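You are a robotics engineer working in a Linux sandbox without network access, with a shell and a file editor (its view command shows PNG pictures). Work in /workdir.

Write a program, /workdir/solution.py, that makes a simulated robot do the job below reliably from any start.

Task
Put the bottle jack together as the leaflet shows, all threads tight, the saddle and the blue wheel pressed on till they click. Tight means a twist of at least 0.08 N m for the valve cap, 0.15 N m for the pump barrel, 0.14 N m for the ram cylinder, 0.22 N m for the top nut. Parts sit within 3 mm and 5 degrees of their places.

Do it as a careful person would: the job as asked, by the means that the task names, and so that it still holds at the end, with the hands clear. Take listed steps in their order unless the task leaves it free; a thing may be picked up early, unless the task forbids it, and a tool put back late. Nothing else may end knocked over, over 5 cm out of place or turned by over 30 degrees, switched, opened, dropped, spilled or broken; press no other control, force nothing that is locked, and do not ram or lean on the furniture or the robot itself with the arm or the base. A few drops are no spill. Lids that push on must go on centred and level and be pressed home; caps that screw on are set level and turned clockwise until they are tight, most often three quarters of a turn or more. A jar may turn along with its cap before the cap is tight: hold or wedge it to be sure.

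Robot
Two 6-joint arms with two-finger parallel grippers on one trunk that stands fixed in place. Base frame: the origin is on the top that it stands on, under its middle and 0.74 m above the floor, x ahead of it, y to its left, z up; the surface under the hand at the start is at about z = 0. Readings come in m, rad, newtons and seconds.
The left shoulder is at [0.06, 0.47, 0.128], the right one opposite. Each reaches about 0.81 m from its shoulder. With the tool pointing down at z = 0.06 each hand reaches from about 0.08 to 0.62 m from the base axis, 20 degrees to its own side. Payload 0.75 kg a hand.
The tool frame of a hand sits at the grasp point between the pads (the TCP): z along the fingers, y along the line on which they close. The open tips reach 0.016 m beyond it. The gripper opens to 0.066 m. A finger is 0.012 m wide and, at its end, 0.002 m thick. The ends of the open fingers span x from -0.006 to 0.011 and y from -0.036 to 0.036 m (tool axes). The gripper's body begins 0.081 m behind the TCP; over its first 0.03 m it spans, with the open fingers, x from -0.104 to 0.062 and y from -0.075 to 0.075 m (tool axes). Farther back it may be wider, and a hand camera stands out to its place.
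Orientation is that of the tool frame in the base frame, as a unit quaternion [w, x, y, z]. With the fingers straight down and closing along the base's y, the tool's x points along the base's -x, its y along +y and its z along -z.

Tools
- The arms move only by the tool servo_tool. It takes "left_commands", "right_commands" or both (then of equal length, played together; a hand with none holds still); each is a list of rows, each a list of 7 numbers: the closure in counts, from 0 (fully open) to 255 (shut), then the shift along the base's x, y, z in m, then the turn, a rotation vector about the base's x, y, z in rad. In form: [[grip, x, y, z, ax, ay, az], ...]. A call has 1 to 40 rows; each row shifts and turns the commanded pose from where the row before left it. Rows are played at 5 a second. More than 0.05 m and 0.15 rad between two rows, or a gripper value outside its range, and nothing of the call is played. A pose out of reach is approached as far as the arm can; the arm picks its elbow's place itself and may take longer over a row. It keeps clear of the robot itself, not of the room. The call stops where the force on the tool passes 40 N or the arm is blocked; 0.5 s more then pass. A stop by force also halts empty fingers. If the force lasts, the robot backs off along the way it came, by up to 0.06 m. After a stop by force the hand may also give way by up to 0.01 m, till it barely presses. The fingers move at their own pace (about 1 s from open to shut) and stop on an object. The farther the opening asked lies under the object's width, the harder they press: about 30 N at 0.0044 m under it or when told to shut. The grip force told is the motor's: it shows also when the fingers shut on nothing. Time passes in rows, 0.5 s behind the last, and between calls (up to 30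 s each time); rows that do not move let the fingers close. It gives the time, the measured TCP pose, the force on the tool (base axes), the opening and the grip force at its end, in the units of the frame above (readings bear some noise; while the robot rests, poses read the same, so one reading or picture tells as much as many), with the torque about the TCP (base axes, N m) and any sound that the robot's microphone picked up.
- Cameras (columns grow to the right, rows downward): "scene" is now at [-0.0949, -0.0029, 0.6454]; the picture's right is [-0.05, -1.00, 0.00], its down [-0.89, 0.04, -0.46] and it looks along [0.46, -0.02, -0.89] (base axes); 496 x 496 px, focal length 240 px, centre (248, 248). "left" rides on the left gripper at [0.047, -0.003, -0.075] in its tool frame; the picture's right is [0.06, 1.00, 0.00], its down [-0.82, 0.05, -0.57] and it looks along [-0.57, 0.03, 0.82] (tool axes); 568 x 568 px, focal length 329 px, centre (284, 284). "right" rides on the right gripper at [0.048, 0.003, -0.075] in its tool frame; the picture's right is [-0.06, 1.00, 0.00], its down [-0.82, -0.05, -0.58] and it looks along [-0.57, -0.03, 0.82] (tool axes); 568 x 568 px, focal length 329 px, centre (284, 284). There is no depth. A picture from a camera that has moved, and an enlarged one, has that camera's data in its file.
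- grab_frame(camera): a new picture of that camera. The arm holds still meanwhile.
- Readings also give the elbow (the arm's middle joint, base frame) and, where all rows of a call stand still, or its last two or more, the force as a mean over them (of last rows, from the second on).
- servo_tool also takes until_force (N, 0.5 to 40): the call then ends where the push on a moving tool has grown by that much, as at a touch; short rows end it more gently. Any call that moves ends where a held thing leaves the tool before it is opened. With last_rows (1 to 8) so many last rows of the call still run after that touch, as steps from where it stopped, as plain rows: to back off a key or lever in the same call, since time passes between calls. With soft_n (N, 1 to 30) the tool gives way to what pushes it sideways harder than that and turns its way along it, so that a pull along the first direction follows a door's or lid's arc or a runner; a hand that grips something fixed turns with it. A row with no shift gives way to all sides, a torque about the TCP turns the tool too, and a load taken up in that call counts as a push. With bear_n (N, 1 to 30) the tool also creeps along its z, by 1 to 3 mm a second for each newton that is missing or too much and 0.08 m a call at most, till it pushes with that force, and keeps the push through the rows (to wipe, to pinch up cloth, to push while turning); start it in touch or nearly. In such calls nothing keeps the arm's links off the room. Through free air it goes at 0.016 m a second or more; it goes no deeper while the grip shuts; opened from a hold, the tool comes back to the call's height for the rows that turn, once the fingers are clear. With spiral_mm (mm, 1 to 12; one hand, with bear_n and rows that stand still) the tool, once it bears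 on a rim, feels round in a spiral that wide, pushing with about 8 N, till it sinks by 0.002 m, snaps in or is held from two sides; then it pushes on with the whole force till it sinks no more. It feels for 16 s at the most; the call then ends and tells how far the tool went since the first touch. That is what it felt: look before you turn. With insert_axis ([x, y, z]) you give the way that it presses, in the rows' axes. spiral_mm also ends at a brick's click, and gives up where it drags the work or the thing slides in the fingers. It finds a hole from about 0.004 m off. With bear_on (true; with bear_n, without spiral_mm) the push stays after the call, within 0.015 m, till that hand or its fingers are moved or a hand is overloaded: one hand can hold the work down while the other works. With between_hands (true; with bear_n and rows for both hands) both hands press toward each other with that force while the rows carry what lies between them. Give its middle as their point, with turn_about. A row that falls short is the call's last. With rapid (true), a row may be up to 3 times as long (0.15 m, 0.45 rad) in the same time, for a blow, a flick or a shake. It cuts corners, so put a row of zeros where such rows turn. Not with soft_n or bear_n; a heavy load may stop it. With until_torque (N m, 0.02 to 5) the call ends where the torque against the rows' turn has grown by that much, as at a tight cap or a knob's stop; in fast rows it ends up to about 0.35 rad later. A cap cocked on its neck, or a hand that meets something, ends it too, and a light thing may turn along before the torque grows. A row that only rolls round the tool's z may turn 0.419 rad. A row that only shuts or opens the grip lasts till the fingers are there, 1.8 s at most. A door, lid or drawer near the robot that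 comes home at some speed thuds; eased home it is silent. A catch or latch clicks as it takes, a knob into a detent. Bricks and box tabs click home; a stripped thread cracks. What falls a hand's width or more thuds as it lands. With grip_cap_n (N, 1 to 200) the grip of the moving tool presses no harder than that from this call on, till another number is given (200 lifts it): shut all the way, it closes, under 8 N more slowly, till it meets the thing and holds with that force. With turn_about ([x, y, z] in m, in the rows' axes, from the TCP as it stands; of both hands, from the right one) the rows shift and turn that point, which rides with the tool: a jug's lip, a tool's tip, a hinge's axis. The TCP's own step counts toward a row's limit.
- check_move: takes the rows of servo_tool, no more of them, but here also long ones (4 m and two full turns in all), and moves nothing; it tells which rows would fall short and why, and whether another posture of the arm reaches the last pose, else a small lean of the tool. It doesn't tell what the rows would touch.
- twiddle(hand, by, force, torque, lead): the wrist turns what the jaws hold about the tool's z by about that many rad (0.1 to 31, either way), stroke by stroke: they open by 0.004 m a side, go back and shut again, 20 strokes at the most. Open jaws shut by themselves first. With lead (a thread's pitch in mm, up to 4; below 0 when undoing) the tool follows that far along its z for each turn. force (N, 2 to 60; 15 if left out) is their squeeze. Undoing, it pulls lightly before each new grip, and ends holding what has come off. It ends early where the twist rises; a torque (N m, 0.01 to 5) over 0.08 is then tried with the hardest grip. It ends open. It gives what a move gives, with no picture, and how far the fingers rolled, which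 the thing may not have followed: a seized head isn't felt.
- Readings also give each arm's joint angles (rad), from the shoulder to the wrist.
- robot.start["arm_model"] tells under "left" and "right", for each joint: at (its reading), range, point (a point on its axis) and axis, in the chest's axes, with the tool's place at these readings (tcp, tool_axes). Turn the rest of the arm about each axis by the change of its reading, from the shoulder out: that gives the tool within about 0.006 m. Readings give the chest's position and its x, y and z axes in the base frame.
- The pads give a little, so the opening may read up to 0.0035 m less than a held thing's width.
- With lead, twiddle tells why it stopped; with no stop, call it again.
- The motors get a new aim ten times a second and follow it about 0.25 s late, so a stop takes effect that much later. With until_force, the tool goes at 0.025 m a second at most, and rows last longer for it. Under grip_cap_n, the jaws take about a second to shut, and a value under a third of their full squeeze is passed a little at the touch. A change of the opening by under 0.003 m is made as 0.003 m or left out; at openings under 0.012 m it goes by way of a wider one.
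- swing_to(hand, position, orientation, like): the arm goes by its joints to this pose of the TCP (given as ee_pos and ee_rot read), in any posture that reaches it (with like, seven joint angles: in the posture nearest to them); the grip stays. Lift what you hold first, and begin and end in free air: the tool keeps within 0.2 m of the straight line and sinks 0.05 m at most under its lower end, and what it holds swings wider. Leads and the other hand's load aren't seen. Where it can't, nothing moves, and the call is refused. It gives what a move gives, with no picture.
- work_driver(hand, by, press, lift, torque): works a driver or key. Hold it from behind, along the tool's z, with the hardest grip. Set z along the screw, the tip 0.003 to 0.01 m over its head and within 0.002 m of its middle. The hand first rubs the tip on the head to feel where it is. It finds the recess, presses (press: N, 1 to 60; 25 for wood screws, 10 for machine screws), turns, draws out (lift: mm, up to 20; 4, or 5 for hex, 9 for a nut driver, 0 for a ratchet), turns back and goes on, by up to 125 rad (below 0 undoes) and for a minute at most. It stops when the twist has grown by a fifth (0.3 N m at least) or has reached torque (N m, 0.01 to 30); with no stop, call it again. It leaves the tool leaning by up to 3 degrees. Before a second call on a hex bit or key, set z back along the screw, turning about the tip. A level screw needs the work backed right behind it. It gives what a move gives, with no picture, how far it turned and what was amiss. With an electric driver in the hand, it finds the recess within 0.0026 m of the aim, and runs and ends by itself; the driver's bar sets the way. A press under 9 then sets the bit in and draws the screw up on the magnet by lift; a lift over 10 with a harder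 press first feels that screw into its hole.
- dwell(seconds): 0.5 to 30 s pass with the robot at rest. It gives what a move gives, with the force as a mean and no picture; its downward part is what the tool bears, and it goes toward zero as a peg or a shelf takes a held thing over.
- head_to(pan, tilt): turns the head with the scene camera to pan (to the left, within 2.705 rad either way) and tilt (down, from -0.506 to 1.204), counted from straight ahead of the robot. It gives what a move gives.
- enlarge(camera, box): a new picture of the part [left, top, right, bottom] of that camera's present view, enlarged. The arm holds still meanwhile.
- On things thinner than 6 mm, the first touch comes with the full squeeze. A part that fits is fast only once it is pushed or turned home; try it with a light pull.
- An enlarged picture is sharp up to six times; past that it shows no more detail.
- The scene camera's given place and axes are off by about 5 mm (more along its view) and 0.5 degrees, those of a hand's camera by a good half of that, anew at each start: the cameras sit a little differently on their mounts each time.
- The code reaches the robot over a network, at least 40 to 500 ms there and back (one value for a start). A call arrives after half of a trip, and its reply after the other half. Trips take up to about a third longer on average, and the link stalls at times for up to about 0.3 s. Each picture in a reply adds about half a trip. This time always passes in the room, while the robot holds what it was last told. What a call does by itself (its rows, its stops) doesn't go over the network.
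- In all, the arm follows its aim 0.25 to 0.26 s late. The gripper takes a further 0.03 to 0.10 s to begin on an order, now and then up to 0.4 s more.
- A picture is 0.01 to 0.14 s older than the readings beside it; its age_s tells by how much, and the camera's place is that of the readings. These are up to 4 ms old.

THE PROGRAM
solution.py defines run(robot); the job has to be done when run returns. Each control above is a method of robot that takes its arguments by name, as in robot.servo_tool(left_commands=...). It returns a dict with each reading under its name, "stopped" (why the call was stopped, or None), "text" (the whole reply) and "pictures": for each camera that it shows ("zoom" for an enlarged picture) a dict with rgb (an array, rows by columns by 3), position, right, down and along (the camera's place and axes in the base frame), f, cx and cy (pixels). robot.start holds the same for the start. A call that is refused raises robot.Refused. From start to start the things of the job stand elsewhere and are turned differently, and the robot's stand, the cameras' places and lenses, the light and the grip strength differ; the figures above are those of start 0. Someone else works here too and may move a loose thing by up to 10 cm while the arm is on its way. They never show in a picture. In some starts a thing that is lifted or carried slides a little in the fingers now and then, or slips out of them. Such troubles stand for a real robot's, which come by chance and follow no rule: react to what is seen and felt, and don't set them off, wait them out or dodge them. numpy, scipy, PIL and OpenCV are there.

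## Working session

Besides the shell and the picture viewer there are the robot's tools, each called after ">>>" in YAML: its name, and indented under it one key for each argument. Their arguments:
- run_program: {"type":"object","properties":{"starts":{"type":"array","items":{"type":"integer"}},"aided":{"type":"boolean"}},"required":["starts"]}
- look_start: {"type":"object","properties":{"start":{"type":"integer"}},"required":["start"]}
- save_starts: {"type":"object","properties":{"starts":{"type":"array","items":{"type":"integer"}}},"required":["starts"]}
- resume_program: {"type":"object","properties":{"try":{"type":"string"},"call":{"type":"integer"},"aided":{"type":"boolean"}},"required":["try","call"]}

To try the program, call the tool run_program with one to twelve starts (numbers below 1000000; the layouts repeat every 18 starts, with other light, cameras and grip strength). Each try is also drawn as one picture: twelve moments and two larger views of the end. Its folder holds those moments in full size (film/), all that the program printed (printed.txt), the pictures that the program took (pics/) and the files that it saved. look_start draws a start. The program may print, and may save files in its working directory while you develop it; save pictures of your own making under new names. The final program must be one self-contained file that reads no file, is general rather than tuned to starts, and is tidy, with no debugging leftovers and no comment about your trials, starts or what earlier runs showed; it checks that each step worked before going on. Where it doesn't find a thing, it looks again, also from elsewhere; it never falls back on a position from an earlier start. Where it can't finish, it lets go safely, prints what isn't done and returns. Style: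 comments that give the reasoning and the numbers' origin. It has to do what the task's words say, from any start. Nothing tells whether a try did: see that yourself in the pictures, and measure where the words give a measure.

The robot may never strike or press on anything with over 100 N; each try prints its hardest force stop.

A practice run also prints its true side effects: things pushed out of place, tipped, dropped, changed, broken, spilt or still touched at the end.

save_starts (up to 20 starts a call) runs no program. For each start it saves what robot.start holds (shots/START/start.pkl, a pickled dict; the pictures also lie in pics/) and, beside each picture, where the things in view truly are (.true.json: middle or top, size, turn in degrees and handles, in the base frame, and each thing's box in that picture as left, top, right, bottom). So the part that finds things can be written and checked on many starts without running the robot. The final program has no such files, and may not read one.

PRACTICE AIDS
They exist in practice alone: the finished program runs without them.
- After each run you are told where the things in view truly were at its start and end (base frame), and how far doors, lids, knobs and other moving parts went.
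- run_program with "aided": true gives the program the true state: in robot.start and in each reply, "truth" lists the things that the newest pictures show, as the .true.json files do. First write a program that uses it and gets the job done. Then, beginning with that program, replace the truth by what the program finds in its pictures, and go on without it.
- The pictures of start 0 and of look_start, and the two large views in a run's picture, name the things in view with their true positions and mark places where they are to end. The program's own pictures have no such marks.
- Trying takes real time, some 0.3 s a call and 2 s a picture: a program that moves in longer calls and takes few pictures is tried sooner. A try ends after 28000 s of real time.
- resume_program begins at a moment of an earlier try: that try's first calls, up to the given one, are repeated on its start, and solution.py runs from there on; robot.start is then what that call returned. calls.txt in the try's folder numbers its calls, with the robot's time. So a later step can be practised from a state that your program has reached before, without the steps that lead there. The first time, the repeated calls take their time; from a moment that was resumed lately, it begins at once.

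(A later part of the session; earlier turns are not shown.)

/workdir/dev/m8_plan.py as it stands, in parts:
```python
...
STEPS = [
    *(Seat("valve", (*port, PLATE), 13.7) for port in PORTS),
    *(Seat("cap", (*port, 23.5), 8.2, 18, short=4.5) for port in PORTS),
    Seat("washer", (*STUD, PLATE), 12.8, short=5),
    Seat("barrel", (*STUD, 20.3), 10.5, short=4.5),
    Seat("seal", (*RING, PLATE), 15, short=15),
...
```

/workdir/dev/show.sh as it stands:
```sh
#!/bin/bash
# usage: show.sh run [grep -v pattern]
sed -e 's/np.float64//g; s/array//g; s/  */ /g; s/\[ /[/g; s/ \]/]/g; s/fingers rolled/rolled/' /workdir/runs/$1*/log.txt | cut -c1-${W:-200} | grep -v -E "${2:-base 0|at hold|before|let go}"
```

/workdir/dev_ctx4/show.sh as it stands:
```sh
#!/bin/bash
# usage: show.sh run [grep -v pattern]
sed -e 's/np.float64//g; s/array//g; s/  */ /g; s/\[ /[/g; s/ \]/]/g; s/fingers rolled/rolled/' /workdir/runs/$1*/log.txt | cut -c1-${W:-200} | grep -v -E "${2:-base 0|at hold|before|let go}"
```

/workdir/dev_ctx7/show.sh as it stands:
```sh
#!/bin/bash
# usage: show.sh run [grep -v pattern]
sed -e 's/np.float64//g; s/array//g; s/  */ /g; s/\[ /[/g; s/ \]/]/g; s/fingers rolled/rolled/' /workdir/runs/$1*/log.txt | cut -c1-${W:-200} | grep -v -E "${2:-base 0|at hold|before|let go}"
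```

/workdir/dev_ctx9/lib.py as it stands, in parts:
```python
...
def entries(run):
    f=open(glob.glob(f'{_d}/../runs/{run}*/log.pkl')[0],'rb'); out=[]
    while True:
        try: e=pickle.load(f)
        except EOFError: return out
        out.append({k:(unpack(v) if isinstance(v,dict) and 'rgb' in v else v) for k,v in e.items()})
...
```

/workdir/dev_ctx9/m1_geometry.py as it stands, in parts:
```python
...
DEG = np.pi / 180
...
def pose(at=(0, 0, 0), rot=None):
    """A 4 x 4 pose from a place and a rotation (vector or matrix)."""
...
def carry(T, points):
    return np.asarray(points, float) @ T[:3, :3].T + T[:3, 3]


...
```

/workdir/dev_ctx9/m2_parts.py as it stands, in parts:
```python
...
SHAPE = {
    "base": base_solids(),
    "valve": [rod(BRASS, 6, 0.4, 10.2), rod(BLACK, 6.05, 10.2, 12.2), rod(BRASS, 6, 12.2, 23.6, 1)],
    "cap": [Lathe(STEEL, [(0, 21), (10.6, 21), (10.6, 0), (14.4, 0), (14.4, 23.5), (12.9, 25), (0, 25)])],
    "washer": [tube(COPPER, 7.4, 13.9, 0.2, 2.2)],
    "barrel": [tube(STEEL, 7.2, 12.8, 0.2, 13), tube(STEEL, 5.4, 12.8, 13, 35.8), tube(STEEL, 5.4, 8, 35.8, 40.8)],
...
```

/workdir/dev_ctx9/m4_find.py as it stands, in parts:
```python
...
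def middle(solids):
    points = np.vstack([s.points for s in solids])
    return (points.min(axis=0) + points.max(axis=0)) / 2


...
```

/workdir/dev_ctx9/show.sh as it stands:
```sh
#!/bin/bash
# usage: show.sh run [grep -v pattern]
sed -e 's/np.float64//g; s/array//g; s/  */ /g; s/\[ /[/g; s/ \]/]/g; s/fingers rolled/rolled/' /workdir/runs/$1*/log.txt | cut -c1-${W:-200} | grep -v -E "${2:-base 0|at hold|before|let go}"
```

```bash
cd /workdir/dev; export OMP_NUM_THREADS=1; cat > /tmp/t.py <<'E'
from t_load import *
R=pickle.load(open('/tmp/loadtr.pkl','rb'))
def old(o,r):
    c=[v for k,v in r.items() if k not in('first','slid','down20')]
    if o['kind']=='wheel': c=[v for k,v in r.items() if k[:2] in('sl','do')]
    s=max(c,key=lambda v:v[0]); return s if s[0]>r['first'][0]+.08 else r['first']
def mk(bg,m1,m2,heavy_only=False):
    def f(o,r):
        n0=r['first'][1]+1e-9
        sc=lambda v:(v[0]-bg)*min(v[1]/n0,1.0)
        a=max([v for k,v in r.items() if k[:2] in('sl','do')],key=sc)
        best=a if sc(a)>sc(r['first'])+m1 else r['first']
        b=max([v for k,v in r.items() if k[:2] in('wi','sw')],key=sc)
        if o['kind']!='wheel' and sc(b)>max(sc(a),sc(r['first']))+m2: best=b
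        return best
    return f
def ev(name,f,show=False):
    E=np.array([f(o,r)[3] for o,r in zip(L,R)])
    print(name,'tilt>3.5:',(E[:,0]>3.5).sum(),'>7:',(E[:,0]>7).sum(),'pos>2:',(E[:,1]>2).sum(),'>3:',(E[:,1]>3).sum(),'mean',E.clip(0,8).mean(axis=0).round(3))
    if show:
        for o,r,e in zip(L,R,E):
            if e[0]>4 or e[1]>3.5:
                b=min(r.items(),key=lambda kv:kv[1][3][0]+kv[1][3][1]); v=f(o,r)
                print('  ',o['run'][:3],o['run'][-2:],o['call'],o['kind'],e.round(0),'chosen %.2f n%d'%v[:2],v[4].round(0)[[0,2,4]],'| best',b[0],'%.2f n%d'%b[1][:2],np.round(b[1][3]),'| first %.2f n%d'%r['first'][:2])
ev('first',lambda o,r:r['first']); ev('old',old)
for bg in (0,.2,.3):
  for m1,m2 in ((.08,.08),(.05,.05),(.04,.1),(.02,.08),(.02,.12)): ev('%s %s %s'%(bg,m1,m2),mk(bg,m1,m2))
ev('x',mk(.2,.04,.08),True)
E
python3 - < /tmp/t.py
```

```text
first tilt>3.5: 40 >7: 23 pos>2: 140 >3: 66 mean [0.76 1.38]
old tilt>3.5: 35 >7: 21 pos>2: 95 >3: 49 mean [0.78 1.22]
0 0.08 0.08 tilt>3.5: 34 >7: 20 pos>2: 95 >3: 47 mean [0.72 1.24]
0 0.05 0.05 tilt>3.5: 33 >7: 20 pos>2: 98 >3: 48 mean [0.74 1.25]
0 0.04 0.1 tilt>3.5: 33 >7: 20 pos>2: 97 >3: 49 mean [0.72 1.26]
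0 0.02 0.08 tilt>3.5: 32 >7: 20 pos>2: 102 >3: 50 mean [0.72 1.27]
0 0.02 0.12 tilt>3.5: 32 >7: 20 pos>2: 104 >3: 52 mean [0.72 1.28]
0.2 0.08 0.08 tilt>3.5: 34 >7: 20 pos>2: 96 >3: 48 mean [0.72 1.25]
0.2 0.05 0.05 tilt>3.5: 33 >7: 21 pos>2: 98 >3: 48 mean [0.74 1.26]
0.2 0.04 0.1 tilt>3.5: 33 >7: 20 pos>2: 99 >3: 49 mean [0.72 1.26]
0.2 0.02 0.08 tilt>3.5: 32 >7: 20 pos>2: 103 >3: 51 mean [0.72 1.28]
0.2 0.02 0.12 tilt>3.5: 32 >7: 20 pos>2: 104 >3: 52 mean [0.72 1.29]
0.3 0.08 0.08 tilt>3.5: 34 >7: 20 pos>2: 96 >3: 48 mean [0.72 1.25]
0.3 0.05 0.05 tilt>3.5: 31 >7: 19 pos>2: 96 >3: 47 mean [0.73 1.25]
0.3 0.04 0.1 tilt>3.5: 33 >7: 20 pos>2: 99 >3: 49 mean [0.72 1.26]
0.3 0.02 0.08 tilt>3.5: 32 >7: 20 pos>2: 103 >3: 51 mean [0.72 1.28]
0.3 0.02 0.12 tilt>3.5: 32 >7: 20 pos>2: 104 >3: 52 mean [0.72 1.29]
x tilt>3.5: 33 >7: 20 pos>2: 99 >3: 49 mean [0.73 1.26]
   041 46 852 ram [22. 36.] chosen 0.52 n123 [-14.  15.  -0.] | best sw32 0.47 n115 [2. 5.] | first 0.33 n139
   041 46 857 ram [29. 35.] chosen 0.62 n118 [-15.  15.   0.] | best sw32 0.44 n123 [3. 5.] | first 0.41 n138
   041 46 909 ram [24. 35.] chosen 0.51 n129 [-12.  13.  -0.] | best sw32 0.45 n106 [1. 6.] | first 0.42 n138
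   041 46 911 ram [25. 35.] chosen 0.56 n124 [-12.  14.   0.] | best sw32 0.49 n104 [1. 3.] | first 0.41 n139
   041 46 961 ram [25. 30.] chosen 0.44 n135 [-4.  4.  0.] | best sw24 0.57 n98 [1. 2.] | first 0.31 n138
   041 53 175 cap [6. 0.] chosen 0.61 n121 [0. 0. 0.] | best first 0.61 n121 [6. 0.] | first 0.61 n121
   041 53 261 cap [5. 1.] chosen 0.65 n113 [ 0. -0.  0.] | best wide 0.63 n112 [4. 1.] | first 0.65 n113
   042 38 522 washer [25.  2.] chosen 0.80 n127 [ -1.   0. -15.] | best sw-40 0.79 n127 [2. 2.] | first 0.54 n109
   042 38 525 washer [27.  2.] chosen 0.73 n126 [-0.  0.  0.] | best wide 0.72 n124 [27.  2.] | first 0.73 n126
   042 53 199 cap [6. 1.] chosen 0.65 n114 [-0.  0. -0.] | best wide 0.65 n114 [6. 1.] | first 0.65 n114
   042 53 1175 ram [20. 30.] chosen 0.44 n81 [-11.  18.   0.] | best sw24 0.45 n153 [3. 5.] | first 0.37 n87
   042 53 1181 ram [3. 5.] chosen 0.57 n117 [-2.  1.  0.] | best wide 0.63 n134 [1. 2.] | first 0.43 n121
   043 55 1852 cylinder [1. 4.] chosen 0.53 n166 [1. 5. 0.] | best slid 0.53 n166 [1. 4.] | first 0.17 n157
   043 58 358 cap [14.  3.] chosen 0.61 n121 [ 0.  0. -0.] | best wide 0.62 n125 [13.  3.] | first 0.61 n121
   043 58 467 washer [7. 1.] chosen 0.64 n100 [-0.  0. -0.] | best wide 0.62 n101 [5. 1.] | first 0.64 n100
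   043 58 811 seal [0. 9.] chosen 0.40 n110 [ 0.  9. -0.] | best slid 0.34 n115 [0. 3.] | first 0.32 n110
   043 58 817 seal [10.  3.] chosen 0.41 n113 [ 0. -0. -0.] | best sw8 0.38 n112 [3. 3.] | first 0.41 n113
   043 58 893 cylinder [ 1. 14.] chosen 0.56 n144 [-6.  8.  0.] | best first 0.44 n145 [1. 4.] | first 0.44 n145
   043 58 1504 wheel [13.  2.] chosen 0.61 n85 [ 0. -0.  0.] | best wide 0.60 n85 [12.  1.] | first 0.61 n85
   043 62 1637 ram [0. 6.] chosen 0.56 n175 [-3.  5. -1.] | best first 0.36 n177 [0. 1.] | first 0.36 n177
   043 62 1643 ram [1. 4.] chosen 0.66 n174 [0. 0. 2.] | best slid 0.66 n174 [1. 4.] | first 0.52 n174
   043 63 96 valve [2. 4.] chosen 0.80 n99 [ 0.  0. -0.] | best slid 0.81 n95 [1. 4.] | first 0.80 n99
   043 63 119 tank [0. 4.] chosen 0.57 n498 [-0. -0.  0.] | best first 0.57 n498 [0. 4.] | first 0.57 n498
   043 63 1249 seal [9. 4.] chosen 0.49 n108 [ 3.  4. -0.] | best sw-16 0.42 n103 [1. 2.] | first 0.40 n101
   043 67 460 washer [8. 1.] chosen 0.72 n129 [ -0.   0. -32.] | best sw-40 0.71 n133 [1. 2.] | first 0.39 n104
   043 67 466 washer [7. 2.] chosen 0.70 n130 [ 1. -2. -0.] | best first 0.65 n129 [7. 0.] | first 0.65 n129
   043 67 548 washer [29.  1.] chosen 0.67 n121 [ 0.  1. -0.] | best wide 0.65 n120 [28.  2.] | first 0.67 n121
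   044 75 416 barrel [1. 4.] chosen 0.71 n149 [-0.  1.  0.] | best slid 0.71 n149 [1. 4.] | first 0.60 n157
   044 75 1121 ram [1. 4.] chosen 0.64 n118 [-2.  3. -0.] | best first 0.54 n118 [1. 1.] | first 0.54 n118
   044 75 1128 ram [3. 4.] chosen 0.66 n124 [-0. -0.  0.] | best wide 0.69 n119 [1. 2.] | first 0.66 n124
   044 75 1153 ram [6. 8.] chosen 0.56 n126 [-1. -1.  0.] | best wide 0.62 n109 [1. 4.] | first 0.49 n125
   044 76 522 washer [6. 3.] chosen 0.69 n118 [ 0. -0. -0.] | best wide 0.70 n118 [6. 3.] | first 0.69 n118
   044 76 1782 plunger [6. 5.] chosen 0.56 n81 [-2.  4. -0.] | best wide 0.52 n79 [1. 3.] | first 0.44 n83
   044 77 112 valve [0. 4.] chosen 0.70 n86 [-1.  1. -0.] | best wide 0.70 n85 [0. 4.] | first 0.40 n72
   044 77 128 valve [31.  3.] chosen 0.79 n68 [-0. -0. -0.] | best wide 0.79 n69 [31.  3.] | first 0.79 n68
   044 85 195 valve [30.  5.] chosen 0.65 n68 [-0.  0. -0.] | best first 0.65 n68 [30.  5.] | first 0.65 n68
   044 85 202 valve [32.  6.] chosen 0.70 n67 [-0. -0. -0.] | best wide 0.74 n72 [32.  6.] | first 0.70 n67
   044 86 911 cylinder [0. 4.] chosen 0.67 n178 [ 2. 16. -1.] | best down10 0.61 n182 [0. 3.] | first 0.40 n184
   044 86 1102 ram [0. 4.] chosen 0.68 n183 [-1.  2. -0.] | best first 0.62 n184 [0. 2.] | first 0.62 n184
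   044 87 69 valve [0. 4.] chosen 0.81 n87 [-0.  0. -0.] | best first 0.81 n87 [0. 4.] | first 0.81 n87
   044 87 143 cylinder [0. 4.] chosen 0.76 n110 [-0. -0. -0.] | best wide 0.76 n110 [0. 3.] | first 0.76 n110
   044 87 1228 cylinder [1. 4.] chosen 0.76 n136 [-1.  0.  1.] | best first 0.70 n132 [0. 3.] | first 0.70 n132
   044 88 1159 ram [23. 28.] chosen 0.47 n121 [-4.  2.  0.] | best sw32 0.46 n119 [5. 5.] | first 0.34 n127
   044 88 1165 ram [10. 13.] chosen 0.54 n87 [0. 0. 0.] | best sw8 0.53 n96 [4. 5.] | first 0.54 n87
   044 88 1267 tank [ 1. 26.] chosen 0.19 n480 [-6.  4. -2.] | best slid 0.19 n480 [ 1. 26.] | first 0.09 n481
   044 88 1424 tank [ 3. 14.] chosen 0.22 n323 [-0.  0.  0.] | best wide 0.26 n328 [ 0. 12.] | first 0.22 n323
```

```bash
cd /workdir/dev; W=190 ./show.sh 044_start88 "before|let go|view |cost |drag |unsuited|base 0|stroke" | awk '/saved 7 /{p=1} /saved 9 /{p=0} p' | head -150 | grep -v -E "^\[(12[5-9][0-9]|1[3-9][0-9][0-9])\] (advance|trim|at hold|bear)" | cut -c1-180 | head -90
```

```text
[1136] saved 7 wall 2213 cpu 165 clock 1627
[1136] plan ram 1.859 right tilts [45, 45] to [277.03 69.56 18.] cam [-0.68 0.18] hold (126, 0.7853981633974483, 0)
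[1140] refind ram 0.857 [2.44 -3.39 0.] -0.037
[1152] at hold [0.08 -0.22 0.3 1.07 1.11 -0.66]
[1153] gripped 21.400 [0.97 1.03 0.47 -6.06 3.42 7.03]
[1156] travel right False 1 45
[1159] load ram 21.300 ((0.34), ([-0.06, 0.27, -0.01, 0.01, 0.15, 0.01])) ((0.55), ([-2.13, 0.09, 1.57, 0.02, 14.65, 0.01]))
[1160] advance left 138.6 side [-0.27 -0.1 0.] tilt [0.27 1.02 0.1] F [-4.6 -10.8 -9.8] w 21.3 
[1161] advance left 135.1 side [0.19 -0.61 0.] tilt [0.04 -0.06 -0.11] F [-4.6 -10.9 -10.6] w 21.3 
[1162] advance left 133.8 side [0.5 0.15 0.] tilt [-0.08 0.01 0.04] F [4.8 9.3 1.7] w 21.3 
[1163] advance left 127.0 side [0.89 0.92 0.] tilt [-0.02 -0.22 0.11] F [4.3 9.9 2.] w 21.3 
[1165] load ram 21.300 ((0.54), ([0.09, 0.06, 0.17, 0. , 0.01, 0.])) ((0.56), ([-6.86, -0.6 , 11.43, -0.08, -0.54, 0.]))
[1166] advance left 115.5 side [0.48 1.37 0.] tilt [0.24 -0.32 0.33] F [6.2 14.8 1.5] w 21.3 
[1167] trim left 112.3 side [0.11 -0.18 0.] tilt [0.14 0.12 -0.2] F [6.5 12.5 1.9] w 21.3 
[1168] bear left 82.8 side [-0.28 -0.28 0.] tilt [0.1 0.39 0.18] F [5.98 13.27 0.82] w 21.3 
[1169] advance left 63.0 side [-2.23 -3.33 0.] tilt [0.09 -0.39 0.38] F [4.5 10.9 0.2] w 21.3 
[1170] advance left 46.3 side [-1.85 -1.56 0.] tilt [-0.23 -0.14 0.52] F [4.5 11. 1.2] w 21.3 
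[1171] advance left 31.4 side [-3.79 -0.02 0.] tilt [0.7 0.32 -0.85] F [4.2 11.2 1.6] w 21.3 
[1172] advance left 23.6 side [-2.39 -0.22 0.] tilt [-0.05 0.29 0.01] F [3.8 11.6 3.6] w 21.3 
[1173] advance left 23.0 side [-1.77 0.34 0.] tilt [-0.13 0.37 -0.] F [1.3 6.3 1.8] w 21.3 
[1174] advance left 21.3 side [-1.05 1.91 0.] tilt [-0.34 0.72 0.14] F [1.2 7.5 4.6] w 21.3 
[1175] advance left 20.1 side [-1.72 0.03 0.] tilt [0.13 0.29 -0.09] F [-3.3 -2.3 1.8] w 21.3 
[1176] advance left 16.3 side [-1.01 0.5 0.] tilt [0.06 0.04 -0.18] F [-2.7 -1.1 1.1] w 21.3 
[1177] advance left 16.1 side [-1.07 0.91 0.] tilt [0.14 0.12 -0.16] F [0.5 4.4 4.3] w 21.3 
[1178] advance left 16.0 side [-1.1 0.95 0.] tilt [0.12 0.14 -0.08] F [0.5 4.3 6.] w 21.3 
[1179] bear left 15.7 side [-1.16 -0.01 0.] tilt [0.12 -0.06 -0.09] F [-0.99 1.97 3.57] w 21.3 
[1180] bear left 15.3 side [-1.48 -0.74 0.] tilt [0.27 -0.22 -0.05] F [-0.07 3.67 3.7] w 21.3 
[1181] spiral left 8.5 side [0.08 -1.02 0.] tilt [-0.02 0.55 0.06] F [0.86 6.14 6.14] w 21.3 the right tool went since the first touch: [0.0007, -0.002, -0.007] | stopped in row 5 
[1182] bear left 7.3 side [0.48 1.77 0.] tilt [-0.2 1.04 0.12] F [1.71 4.3 2.21] w 21.3 
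[1183] bear left 7.2 side [0.32 1.98 0.] tilt [-0.12 1.11 0.15] F [2.11 4.96 2.74] w 21.3 
[1184] spiral left -0.6 side [4.01 16.79 0.] tilt [-0.75 2.64 0.67] F [0.27 3.64 6.2] w 21.3 the right tool went since the first touch: [0.0026, 0.0114, -0.0083]
[1185] bear left -0.6 side [3.82 16.59 0.] tilt [-0.65 2.55 0.6] F [-1.02 1.09 3.48] w 21.3 
[1192] seated ram 0.320 0.320 [-0.01 0.01 0.43] 0.037
[1196] seated ram 0.205 0.205 [0.01 0.01 0.33] 0.109
[1199] seated ram 0.124 0.124 [0.01 0.03 -0.03] 0.225
[1199] saved 8 wall 2395 cpu 172 clock 1744
[1199] plan tank 0.149 left tilts [15, 15] to [277.42 69.64 23.] cam [-0.84 -0.48] hold (72, -0.2617993877991494, 0)
[1202] refind tank 0.842 [-1.15 6.95 -0.] -2.668
[1207] at hold [0.68 -0.13 0.21 2.79 4.59 -7.35]
[1208] gripped 50.500 [0.36 0.36 -0.15 -1.24 5. -6.85]
[1211] travel left True 1 57
[1214] load tank 50.500 ((0.55), ([-0.22, -0.64, 0.44, 0.3 , 0.66, -0.08])) ((0.55), ([-0.33, -0.64, 0.57, 0.46, 0.9 , -0.11]))
[1215] advance left 158.8 side [-0.02 -0.65 0.] tilt [0. 0.53 -0.14] F [4.8 -8.9 -1.5] w 50.5 
[1216] advance left 154.9 side [0.2 0.07 0.] tilt [-0.15 0.47 -0.08] F [4.3 -7.5 0.7] w 50.5 
[1217] advance left 152.1 side [0.17 -0.16 0.] tilt [0.08 -0.13 -0.05] F [5. -7.5 -0.9] w 50.5 
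[1219] load tank 50.500 ((0.55), ([-0.07, 0. , 0.1 , 0.08, 0.15, -0.02])) ((0.55), ([-0.09, 0.01, 0.12, 0.13, 0.2 , -0.03]))
[1220] advance left 135.5 side [-0.2 1.86 0.] tilt [0.04 0.43 0.07] F [3.1 -5.5 -0.7] w 50.5 
[1221] advance left 118.6 side [-0.55 2. 0.] tilt [-0.21 0.25 -0.37] F [3.4 -7.1 -1.] w 50.5 
[1222] advance left 105.2 side [-3.17 1.66 0.] tilt [0.04 -0.48 0.06] F [1.7 -2.6 -0.6] w 50.5 
[1223] advance left 90.4 side [-2.34 2.46 0.] tilt [-0.02 -0.14 0.23] F [0. 0.1 -0.9] w 50.3 
[1224] advance left 72.2 side [-0.26 2.05 0.] tilt [-0.28 0.36 0.12] F [0. -1. -0.1] w 50.3 
[1225] advance left 58.2 side [3.73 2.17 0.] tilt [-0.31 -0.25 -0.21] F [1.9 -1.2 4.1] w 50.3 
[1226] advance left 51.2 side [3.91 0.78 0.] tilt [-0.04 -0.49 -0.29] F [2.8 -1.1 5.6] w 50.3 
[1227] advance left 48.3 side [4.41 -2.13 0.] tilt [0.19 -1.01 -0.75] F [2.9 -1.6 9.5] w 50.3 
[1228] advance left 46.7 side [3.39 -3.01 0.] tilt [-0.16 -1.07 -0.23] F [3.6 -1.8 11.7] w 50.3 
[1229] advance left 45.1 side [2.41 -2.86 0.] tilt [-0.13 -0.82 0.03] F [5.3 -4.5 14.2] w 50.3 
[1230] advance left 43.9 side [2.37 -2.8 0.] tilt [0.23 -0.86 -0.11] F [4.9 -3.4 15.2] w 50.2 
[1231] advance left 37.7 side [-1.67 0.02 0.] tilt [0.23 0.22 -0.97] F [3.9 -0.7 13.] w 49.1 
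[1232] advance left 36.7 side [-0.23 -1.12 0.] tilt [0.26 -0.13 -0.55] F [4.6 -2.7 14.7] w 49.1 
[1233] advance left 35.7 side [0.99 -1.59 0.] tilt [0.06 -0.39 -0.24] F [4.2 -4.9 13.6] w 49.1 
[1234] advance left 32.6 side [-0.31 -0.33 0.] tilt [0.09 -0.13 0.03] F [5.4 -5.8 14.] w 49.1 
[1235] advance left 29.4 side [-0.78 0.13 0.] tilt [0.11 -0.24 0.36] F [4.3 -3.2 14.2] w 49.1 
[1236] advance left 26.1 side [-0.72 0.58 0.] tilt [-0.07 0.12 0.61] F [-0.4 3.4 12.4] w 49.1 
[1237] bear left 26.5 side [-2.55 3.47 0.] tilt [-0.17 1.22 1.] F [1.13 1.7 4.33] w 49.0 
[1238] spiral left 22.4 side [-2.51 3.5 0.] tilt [0.2 1.36 3.2] F [1.55 0.29 6.78] w 49.0 the left tool went since the first touch: [-0.0002, -0.0003, -0.0039]
[1239] bear left 22.5 side [-2.26 3.91 0.] tilt [0.05 1.41 2.9] F [1.29 2.02 3.61] w 49.0 
[1240] spiral left 18.1 side [-3.14 6.56 0.] tilt [1.54 1.52 4.08] F [-0.06 -1.04 6.69] w 49.1 the left tool went since the first touch: [0.0007, 0.0035, -0.0045]
[1241] bear left 18.1 side [-2.71 6.7 0.] tilt [1.47 1.68 4.03] F [-4.41 -1.01 3.17] w 49.1 
[1241] TROUBLE the tank does not go in
[1241] saved trouble1241 wall 2572 cpu 175 clock 1828
[1255] travel left True 1 65
[1264] refresh True []
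[1264] stock []
[1264] travel left True 1 26
[1267] load tank 49.100 ((0.09), ([0.17, -0.02, 0.08, 0.01, 0.01, -0.])) ((0.19), ([-2.92, 0.28, 3.13, 0.56, -6.25, -0.17]))
[1270] put left -2.4 side [-1.53 -0.16 0.] tilt [0.22 0.06 0.23] F [-0.33 0.26 -0.67] w 49.1 
[1277] saved placed wall 2637 cpu 181 clock 1864
[1277] plan tank 0.144 left tilts [15, 15] to [276.71 69.66 23.] cam [-0.84 -0.48] hold (72, -0.2617993877991494, 0)
[1280] refind tank 0.219 [-15.38 2.18 -0.] -0.002
[1283] refind tank 0.222 [-6.15 4.38 -0.] 0.000
[1283] TROUBLE the tank is not where it was
[1283] saved trouble1283 wall 2649 cpu 182 clock 1878
[1292] refresh True []
[1292] stock []
[1295] saved placed wall 2666 cpu 187 clock 1888
[1295] plan tank 0.252 left tilts [0, 0] to [55. 150. 25.] cam [0.15 0.99] hold (50, 1.5707963267948966, 0)
[1298] refind tank 0.845 [-1.62 6.17 0.] 0.121
[1305] gripped 49.000 [-0.07 0.32 0.1 -1.18 0.05 -0.15]
[1308] TROUBLE the tank slipped out of the fingers
[1308] saved trouble1308 wall 2691 cpu 192 clock 1913
```

```bash
cd /workdir/dev; W=170 ./show.sh 042_start53 "before|let go|view |cost |drag |unsuited|base 0|stroke|advance" | awk '/saved 7 /{p=1} /saved 8 /{p=0} p' | head -22; echo; W=170 ./show.sh 041_start46 "before|let go|view |cost |drag |unsuited|base 0|stroke|advance" | awk '/saved 7 /{p=1} /saved 8 /{p=0} p' | head -9;  echo; W=170 ./show.sh 044_start75 "before|let go|view |cost |drag |unsuited|base 0|stroke" | awk '/saved 7 /{p=1} /saved 8 /{p=0} p' | head -40
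```

```text
[1101] saved 7 wall 1978 cpu 123 clock 1528
[1101] plan ram 1.934 right tilts [45, 45] to [280.63 87.25 18.] cam [0.68 -0.18] hold (126, -0.7853981633974483, 0)
[1105] refind ram 0.835 [2.31 2.96 0.] 0.001
[1114] at hold [-1.12 -0.32 -0.8 1.78 -4.47 3.99]
[1115] gripped 21.300 [-0.98 -0.29 -0.8 1.74 -4.45 3.98]
[1118] travel right True 1 32
[1121] load ram 21.300 ((0.54), ([-0.1 , 0.52, -0. , -0.16, 0.06, 0.17])) ((0.67), ([0.42, 0.75, 0.39, 0.22, -3.51, -0.19]))
[1121] base out of view
[1122] advance left 146.1 side [0.42 -1.6 0.] tilt [0.2 -0.56 -0.25] F [-3.3 -7.6 -7.3] w 21.3 
[1123] advance left 140.1 side [0.57 -0.47 0.] tilt [0.07 -0.09 -0.08] F [-2.8 -6. -5.8] w 21.3 
[1124] advance left 133.2 side [0.8 0.45 0.] tilt [0.08 0.1 0.37] F [2.7 6.8 0.] w 21.3 
[1125] advance left 128.1 side [1.58 -0.47 0.] tilt [0.2 0.35 -0.1] F [4.8 10.1 0.8] w 21.3 
[1126] advance left 123.0 side [0.51 -0.89 0.] tilt [0.04 0.61 0.09] F [6.4 10.5 0.9] w 21.3 
[1128] load ram 21.300 ((0.66), ([-0.06, 0.01, -0.12, -0.11, 0.03, 0.1])) ((0.69), ([-0.11, -0.03, -0.05, -0.41, 2.49, 0.37]))
[1128] base out of view
[1129] advance left 117.1 side [-0.15 -0.22 0.] tilt [-0.03 0.04 0.34] F [5.7 12.1 0.3] w 21.3 
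[1130] advance left 114.4 side [-0.37 -0.04 0.] tilt [-0.09 -0.32 -0.12] F [5. 10.5 1.5] w 21.3 
[1131] advance left 114.5 side [0.09 0.59 0.] tilt [0.04 -0.49 -0.18] F [1.3 3.9 -1.7] w 21.3 
[1132] advance left 114.5 side [0.06 0.41 0.] tilt [0.01 -0.46 -0.27] F [-0.3 0.5 -3.7] w 21.3 
[1133] bear left 114.5 side [0.68 2.45 0.] tilt [0.02 -1.37 -0.36] F [2.5 5.39 3.9] w 21.3 
[1134] spiral left 113.2 side [2. 7.35 0.] tilt [-0.03 -2.73 -0.45] F [0.52 1.11 7.32] w 21.1 the right tool went since the first touch: [0.0003, 0.002, -0.0014]
[1135] bear left 113.1 side [2.03 7.33 0.] tilt [-0.04 -2.55 -0.54] F [-1.87 -3.53 4.54] w 21.1 
[1136] spiral left 111.8 side [3.47 13.73 0.] tilt [0.24 -3.18 -0.46] F [0.25 0.28 7.74] w 21.3 the right tool went since the first touch: [0.0008, 0.005, -0.0014]
[1137] bear left 112.0 side [2.46 10.61 0.] tilt [0.04 -2.5 -0.56] F [-0.26 -1.56 4.79] w 21.1 
[1137] TROUBLE the ram does not go in
[1137] saved trouble1137 wall 2105 cpu 125 clock 1611
[1141] travel right True 1 94
[1150] refresh True []
[1150] stock []
[1150] travel right True 1 49
[1153] load ram 21.100 ((0.49), ([-0.03, -0.18, 0. , 0.15, 0.02, -0.13])) ((0.65), ([-1.89, -0.36, 1.7 , -0.27, 9.41, 0.32]))
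[1158] put left 1.6 side [-0.57 4.48 0.] tilt [-0.61 -0.65 0.19] F [-0.65 -0.46 -1.43] w 21.1 
[1166] saved placed wall 2154 cpu 130 clock 1647
[1166] plan ram 1.937 right tilts [45, 45] to [281.1 87.45 18.] cam [0.68 -0.18] hold (126, -0.7853981633974483, 0)
[1170] refind ram 0.891 [2.6 1.55 0.] -5.954
[1174] at hold [-0.5 -0.05 0.23 0.53 -0.45 1.96]
[1175] gripped 21.100 [-2.19 0.02 0.07 1.68 -9.85 6.06]
[1178] travel right True 1 68
[1181] load ram 21.100 ((0.63), ([0.28, 0.57, 0.42, -0.15, -0.07, 0.17])) ((0.64), ([-0.19, 0.53, 1.02, -0.28, 0.43, 0.33]))
[1181] base out of view
```

```bash
cd /workdir/dev; export OMP_NUM_THREADS=1; python3 v.py 044_start88 1159lr,1165lr,1192s,1199s,1219b,1267lr 400; cat > tr.py <<'E'
"""usage: tr.py run names calls"""
from lib import *
names=sys.argv[2].split(','); a,b=map(int,sys.argv[3].split('-')); last=None
for e in entries(sys.argv[1]):
    if a<=e['call']<=b and e.get('truth'):
        s=' | '.join('%s %s t%s'%(t['name'].split()[-1],[round(v*1e3) for v in t['centre']],t['tilt']) for t in e['truth'] if any(t['name'].endswith(n) for n in names) and 'centre' in t)
        if s!=last: print(e['call'],e['text'][:10],s)
        last=s
E
python3 tr.py 044_start88 "jack ram,cylinder,tank,base" 1130-1320
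```

```text
1136 base 0.440 base [283, 42, 51] t0 | ram [442, -237, 73] t0 | tank [402, 441, 45] t0 | cylinder [278, 68, 76] t0
1159 load ram 2 base [283, 42, 51] t0 | ram [289, 95, 228] t26 | tank [402, 441, 45] t0 | cylinder [278, 68, 76] t0
1165 load ram 2 base [283, 42, 51] t0 | ram [281, 82, 220] t11 | tank [402, 441, 45] t0 | cylinder [278, 68, 76] t0
1192 base 0.573 base [282, 41, 51] t0 | ram [281, 120, 70] t26 | tank [402, 441, 45] t0 | cylinder [278, 68, 76] t0
1214 load tank  base [282, 41, 51] t0 | ram [281, 120, 70] t26 | tank [283, 68, 237] t1 | cylinder [278, 68, 76] t0
1219 load tank  base [282, 41, 51] t0 | ram [281, 120, 70] t26 | tank [280, 68, 219] t1 | cylinder [278, 68, 76] t0
1264 stock [] base [282, 41, 51] t0 | ram [276, 120, 43] t63 | tank [259, 468, 274] t2 | cylinder [278, 68, 76] t0
1267 load tank  base [282, 41, 51] t0 | ram [276, 120, 43] t63 | tank [330, 398, 110] t3 | cylinder [278, 68, 76] t0
1280 refind tan base [282, 41, 51] t0 | ram [276, 120, 43] t63 | tank [275, 413, 26] t90 | cylinder [278, 68, 76] t0
```

View /tmp/a.png

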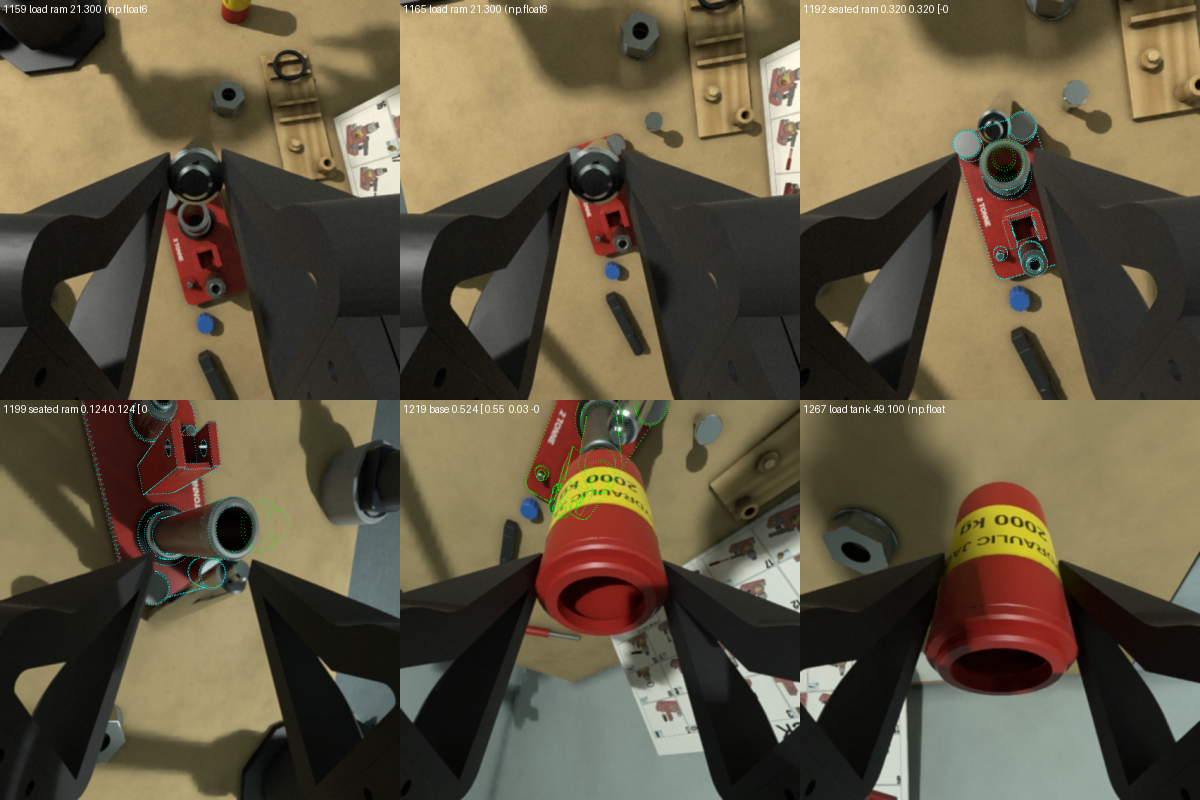

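```bash
cd /workdir/dev; export OMP_NUM_THREADS=1; cat > /tmp/t.py <<'E'
from lib import *
NAMES={'cylinder':'ram cylinder','cap':'valve cap','valve':'check valve','seal':'tank seal','barrel':'pump barrel','washer':'copper washer','ram':'jack ram','tank':'oil tank','handle':'jack handle','plunger':'pump plunger','spring':'return spring','wheel':'release wheel','pin':'pivot pin','lever':'pump lever','nut':'top nut','saddle':'jack saddle'}
out=[]
for d in sorted(glob.glob('../runs/04[1-4]_*')):
    run=os.path.basename(d)
    E=entries(run); prev=-99; k=0
    for e in E:
        if e['text'][:6]=='seated' and 'pic' in e and e.get('truth'):
            k=k+1 if e['call']-prev<6 else 0; prev=e['call']
            seat=STEPS[len(STEPS)-e['n']]
            b=[t for t in e['truth'] if t['name']=='jack base']
            if not b: continue
            b=b[0]; B=pose([*b['centre'][:2],0],Z*b['yaw']*DEG)
            c=carry(B@seat.T,middle(SHAPE[seat.kind]))
            ts=[t for t in e['truth'] if t['name']==NAMES[seat.kind]]
            dist=min([np.linalg.norm(np.array(t['centre'])-c) for t in ts],default=np.nan)*1e3
            pic=e['pic']
            out.append(dict(run=run,call=e['call'],kind=seat.kind,n=e['n'],k=k,dist=dist,share=float(e['text'].split()[3]),Tc=e['Tc'],base=e['base'],mount=e['mount'],width=e['width'],raw=dict(rgb=pic.raw,f=pic.f,centre=pic.centre,T=pic.T,read=None)))
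pickle.dump(out,open('/tmp/seated.pkl','wb'))
for kind in NAMES:
    o=[x for x in out if x['kind']==kind]
    y=np.array([x['share'] for x in o if x['dist']<4]); 
    print(kind,'true n',len(y),'min %.2f p10 %.2f med %.2f'%(y.min(),*np.percentile(y,[10,50])),'low:',[(x['run'][1:3]+x['run'][-2:],x['k'],round(x['share'],2)) for x in o if x['dist']<4 and x['share']<.45][:14])
    print('     false/unseen:',[(x['run'][1:3]+x['run'][-2:],x['call'],x['k'],round(x['share'],2),round(x['dist']) if x['dist']==x['dist'] else None) for x in o if not x['dist']<4 and x['share']>.25 and kind!='seal'][:10])
E
time python3 - < /tmp/t.py 2>&1 | sed 's/np.float64//g'
```

```text
Traceback (most recent call last):
  File "<stdin>", line 18, in <module>
ValueError: could not convert string to float: '[-0.16'
real	0m0.724s
user	0m0.524s
sys	0m0.184s
```

```bash
cd /workdir/dev; export OMP_NUM_THREADS=1; sed -i "s/share=float(e\['text'\].split()\[3\])/share=float(e['text'].split()[3] if e['text'].split()[3][0]!='[' else e['text'].split()[2])/" /tmp/t.py; time python3 - < /tmp/t.py 2>&1 | sed 's/np.float64//g'
```

```text
Traceback (most recent call last):
  File "<stdin>", line 18, in <module>
ValueError: could not convert string to float: '0.48]'
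real	0m3.671s
user	0m1.975s
sys	0m1.676s
```

```bash
cd /workdir/dev; export OMP_NUM_THREADS=1; sed -i "s/share=float(e\['text'\].split()\[3\] if.*split()\[2\])/share=float(e['text'].split()[2])/" /tmp/t.py; time python3 - < /tmp/t.py 2>&1 | sed 's/np.float64//g'; grep -h "seated" ../runs/042_start53/log.txt | head -3; grep -h "seated" ../runs/041_start53/log.txt | head -3
```

```text
Traceback (most recent call last):
  File "<stdin>", line 18, in <module>
ValueError: could not convert string to float: '['
[123] seated valve 0.631 [-0.13  0.01 -0.14  0.08 -0.24  0.68]
[162] seated valve 0.655 [-0.15 -0.13 -0.93  0.15 -0.23  0.71]
[288] seated cap 0.542 [ 0.02 -0.06 -0.38  0.26  0.07  2.82]
[112] seated valve 0.660 [-0.14  0.01 -0.55  0.1  -0.17 -0.15]
[150] seated valve 0.527 [-0.28 -0.09 -0.65  0.09 -0.38  0.07]
[241] seated cap 0.706 [-0.24 -0.06 -0.37  0.44  0.36  1.6 ]
real	0m3.452s
user	0m1.961s
sys	0m1.421s
```

```bash
cd /workdir/dev; export OMP_NUM_THREADS=1; sed -i "s/share=float(e\['text'\].split()\[2\])/share=fit(pic,SHAPE[seat.kind],e['Tc'],[.6*MM,.6*MM,2.5*MM,.02,.02,.3],[(SHAPE['base']+[s for q in STEPS[:len(STEPS)-e['n']] for s in q.solids],e['base']),(finger_solids(round(e['width']\/MM)),inv(e['mount']))],4,e['base']@seat.T)[1]/" /tmp/t.py; time python3 - < /tmp/t.py 2>&1 | sed 's/np.float64//g'
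```

```text
cylinder true n 21 min 0.53 p10 0.60 med 0.71 low: []
     false/unseen: [('4246', 943, 1, (0.32), 316)]
cap true n 58 min 0.26 p10 0.53 med 0.65 low: [('4146', 0, (0.4)), ('4238', 0, (0.26)), ('4246', 0, (0.26))]
     false/unseen: [('4354', 239, 1, (0.35), 13)]
valve true n 51 min 0.50 p10 0.55 med 0.67 low: []
     false/unseen: [('4485', 225, 0, (0.29), 10), ('4485', 228, 1, (0.46), 10)]
seal true n 40 min 0.22 p10 0.47 med 0.65 low: [('4473', 0, (0.25)), ('4475', 0, (0.35)), ('4479', 0, (0.22)), ('4479', 0, (0.3))]
     false/unseen: []
barrel true n 25 min 0.56 p10 0.57 med 0.66 low: []
     false/unseen: []
washer true n 22 min 0.42 p10 0.47 med 0.60 low: [('4480', 0, (0.42))]
     false/unseen: [('4488', 435, 0, (0.54), 9)]
ram true n 17 min 0.56 p10 0.59 med 0.64 low: []
     false/unseen: [('4488', 1192, 0, (0.33), 56)]
tank true n 21 min 0.20 p10 0.50 med 0.58 low: [('4358', 0, (0.2)), ('4362', 0, (0.31))]
     false/unseen: [('4370', 1345, 0, (0.53), 5)]
Traceback (most recent call last):
  File "<stdin>", line 23, in <module>
ValueError: zero-size array to reduction operation minimum which has no identity
real	0m18.994s
user	0m16.538s
sys	0m2.311s
```

```bash
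cd /workdir/dev; export OMP_NUM_THREADS=1; cat > /tmp/t.py <<'E'
from lib import *
out=pickle.load(open('/tmp/seated.pkl','rb'))
for kind in 'nut wheel saddle spring plunger lever pin handle'.split():
    o=[x for x in out if x['kind']==kind]
    print(kind,[(x['run'][1:3]+x['run'][-2:],x['k'],round(float(x['share']),2),round(x['dist']) if x['dist']==x['dist'] else None) for x in o])
E
python3 - < /tmp/t.py | tr -d "' "; W=170 ./show.sh 044_start85 "before|let go|view |cost |drag |unsuited|base 0|stroke|advance|trim|saved trouble|stock" | awk '/saved 0 /{p=1} /saved 2 /{p=0} p' | head -50; python3 tr.py 044_start85 "check valve" 170-460;  python3 v.py 044_start85 195lr,202lr,225s,228s,228sr,225sr 400
```

```text
nut[(4253,0,0.8,1),(4354,0,0.78,1),(4358,0,0.8,None),(4360,0,0.43,3),(4360,1,0.45,3),(4362,0,0.79,1),(4363,0,0.68,1),(4473,0,0.8,1),(4475,0,0.82,1),(4476,0,0.77,1),(4479,0,0.46,1),(4486,0,0.53,None),(4487,0,0.79,1)]
wheel[(4253,0,0.77,None),(4354,0,0.76,None),(4358,0,0.78,None),(4360,0,0.69,None),(4362,0,0.85,None),(4363,0,0.74,None),(4473,0,0.78,None),(4475,0,0.75,None),(4476,0,0.78,None),(4479,0,0.76,None),(4486,0,0.74,None),(4487,0,0.62,None)]
saddle[(4253,0,0.63,None),(4354,0,0.74,None),(4358,0,0.64,1),(4360,0,0.6,None),(4362,0,0.44,None),(4362,1,0.72,None),(4363,0,0.69,None),(4473,0,0.6,None),(4475,0,0.6,None),(4476,0,0.76,1),(4479,0,0.72,1),(4487,0,0.64,None)]
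spring[(4253,0,0.71,1),(4354,0,0.63,1),(4358,0,0.76,0),(4360,0,0.74,1),(4362,0,0.72,1),(4363,0,0.69,1),(4473,0,0.65,1),(4475,0,0.68,0),(4476,0,0.71,0),(4479,0,0.69,1),(4487,0,0.7,1)]
plunger[(4253,0,0.72,1),(4354,0,0.73,1),(4358,0,0.78,1),(4360,0,0.79,1),(4362,0,0.75,1),(4363,0,0.74,1),(4473,0,0.76,1),(4475,0,0.79,1),(4476,0,0.87,1),(4479,0,0.77,1),(4487,0,0.73,1)]
lever[(4253,0,0.81,1),(4354,0,0.75,2),(4358,0,0.76,2),(4360,0,0.79,1),(4362,0,0.77,2),(4363,0,0.74,1),(4473,0,0.81,2),(4475,0,0.8,1),(4476,0,0.8,1),(4479,0,0.57,13),(4487,0,0.81,1)]
pin[(4253,0,0.81,2),(4253,1,0.81,2),(4354,0,0.71,2),(4358,0,0.72,2),(4360,0,0.78,1),(4362,0,0.77,2),(4363,0,0.74,2),(4473,0,0.69,2),(4473,1,0.77,2),(4475,0,0.78,1),(4476,0,0.76,2),(4487,0,0.47,1),(4487,1,0.74,1)]
handle[(4253,0,0.19,8),(4253,1,0.59,8),(4354,0,0.45,8),(4363,0,0.72,8),(4473,0,0.71,8),(4475,0,0.64,7),(4476,0,0.78,9),(4487,0,0.82,7)]
[161] saved 0 wall 558 cpu 87 clock 306
[161] plan valve 0.155 left tilts [0, 0] to [260.31 153.12 18.] cam [-0.71 0.71] hold (22.5, 0.0, 0)
[164] refind valve 0.830 [-4.21 -1.9 0.] -0.000
[172] at hold [0.37 -1.18 0.41 7.04 0.44 0.7]
[173] gripped 10.600 [0.52 -1.33 0.32 8.22 2.04 0.66]
[179] load valve 10.600 ((0.5), ([-0.05, 0.47, -0.08, -0.05, 0.03, -0.])) ((0.73), ([0.88, 0.81, 0.28, -0.16, -31.55, -0.06]))
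[179] TROUBLE the valve has swivelled in the fingers
[189] refresh True []
[195] load valve 10.600 ((0.65), ([-0.02, -0.07, 0. , 0.02, -0.05, 0.01])) ((0.57), ([-0.5 , 0.07, -0.61, 0.12, -0.05, 0.08]))
[202] load valve 10.600 ((0.7), ([-0.3 , 0.08, -0.15, -0. , -0.05, 0.])) ((0.74), ([-0.59, 0.07, 0.5 , -0.04, -0.55, -0.02]))
[213] bear left 14.0 side [0.52 0.97 0.] tilt [0.01 0.18 0.08] F [-1.01 2.54 6.23] w 10.6 
[214] bear left 14.0 side [0.52 0.97 0.] tilt [0.01 0.18 0.08] F [-1.11 3.15 5.55] w 10.6 
[215] spiral left 8.7 side [3.07 5.93 0.] tilt [-0.37 0.07 0.58] F [0.42 3.3 9.32] w 10.7 the left tool went since the first touch: [0.0023, 0.005, -0.0056] | stopped in 
[216] bear left 8.4 side [3.41 6.15 0.] tilt [-0.4 0.26 0.77] F [-2.04 3.68 5.72] w 10.7 
[217] spiral left 1.9 side [5.32 8.37 0.] tilt [-1.17 -0.03 1.59] F [-1.54 6.72 9.32] w 10.7 the left tool went since the first touch: [0.0019, 0.002, -0.0061] | stopped 
[218] bear left 1.8 side [5.49 8.12 0.] tilt [-1.09 0.15 2.31] F [-1.74 3.48 6.85] w 10.7 
[225] seated valve 0.267 0.267 [0.32 0.08 0.61] 0.386
[228] seated valve 0.461 0.461 [0.44 -0.07 0.01] 0.437
[228] saved 1 wall 658 cpu 91 clock 394
[228] saved placed wall 672 cpu 102 clock 394
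[228] plan cap 0.085 left tilts [0, 0] to [309.28 183.46 23.5] cam [-0.87 -0.5] hold (15, 0.0, 0)
[231] refind cap 0.899 [-2.95 2.72 0.] -0.001
[239] at hold [-0.63 -0.15 -0.19 2.6 -3.3 -2.11]
[240] gripped 27.900 [-1.31 0.49 -0.21 -1.77 -4.18 -2.09]
[246] load cap 27.900 ((0.64), ([-0.58, 0.8 , -0.38, -0.01, -0.02, 0.01])) ((0.68), ([-0.55, 0.9 , -0.49, 0.07, -0.11, 0.04]))
[252] load cap 27.900 ((0.65), ([-0.03, 0.13, -0.08, 0. , -0.05, 0.])) ((0.64), ([-0.02, 0.15, -0.12, -0.03, -0.28, 0.]))
[259] bear left 4.5 side [0.54 0.45 0.] tilt [-0.07 -0.04 0.06] F [0.19 -0.08 6.6] w 27.9 
[328] seated cap 0.503 0.503 [-0.02 -0.19 -0.48] 0.289
179 load valve valve [308, 185, 30] t0 | valve [259, 155, 72] t1
189 stock [] valve [308, 185, 30] t0 | valve [250, 461, 271] t2
195 load valve valve [308, 185, 30] t0 | valve [255, 150, 67] t31
202 load valve valve [308, 185, 30] t0 | valve [258, 149, 56] t32
225 base 0.638 valve [308, 184, 30] t0 | valve [263, 157, 39] t65
328 base 0.421 valve [308, 184, 30] t0 | valve [262, 157, 39] t65
364 stock [] valve [308, 184, 30] t0
370 refind cap valve [308, 184, 30] t0 | valve [262, 157, 39] t65
418 stock [] valve [300, 180, 30] t0 | valve [124, 349, 6] t90
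```

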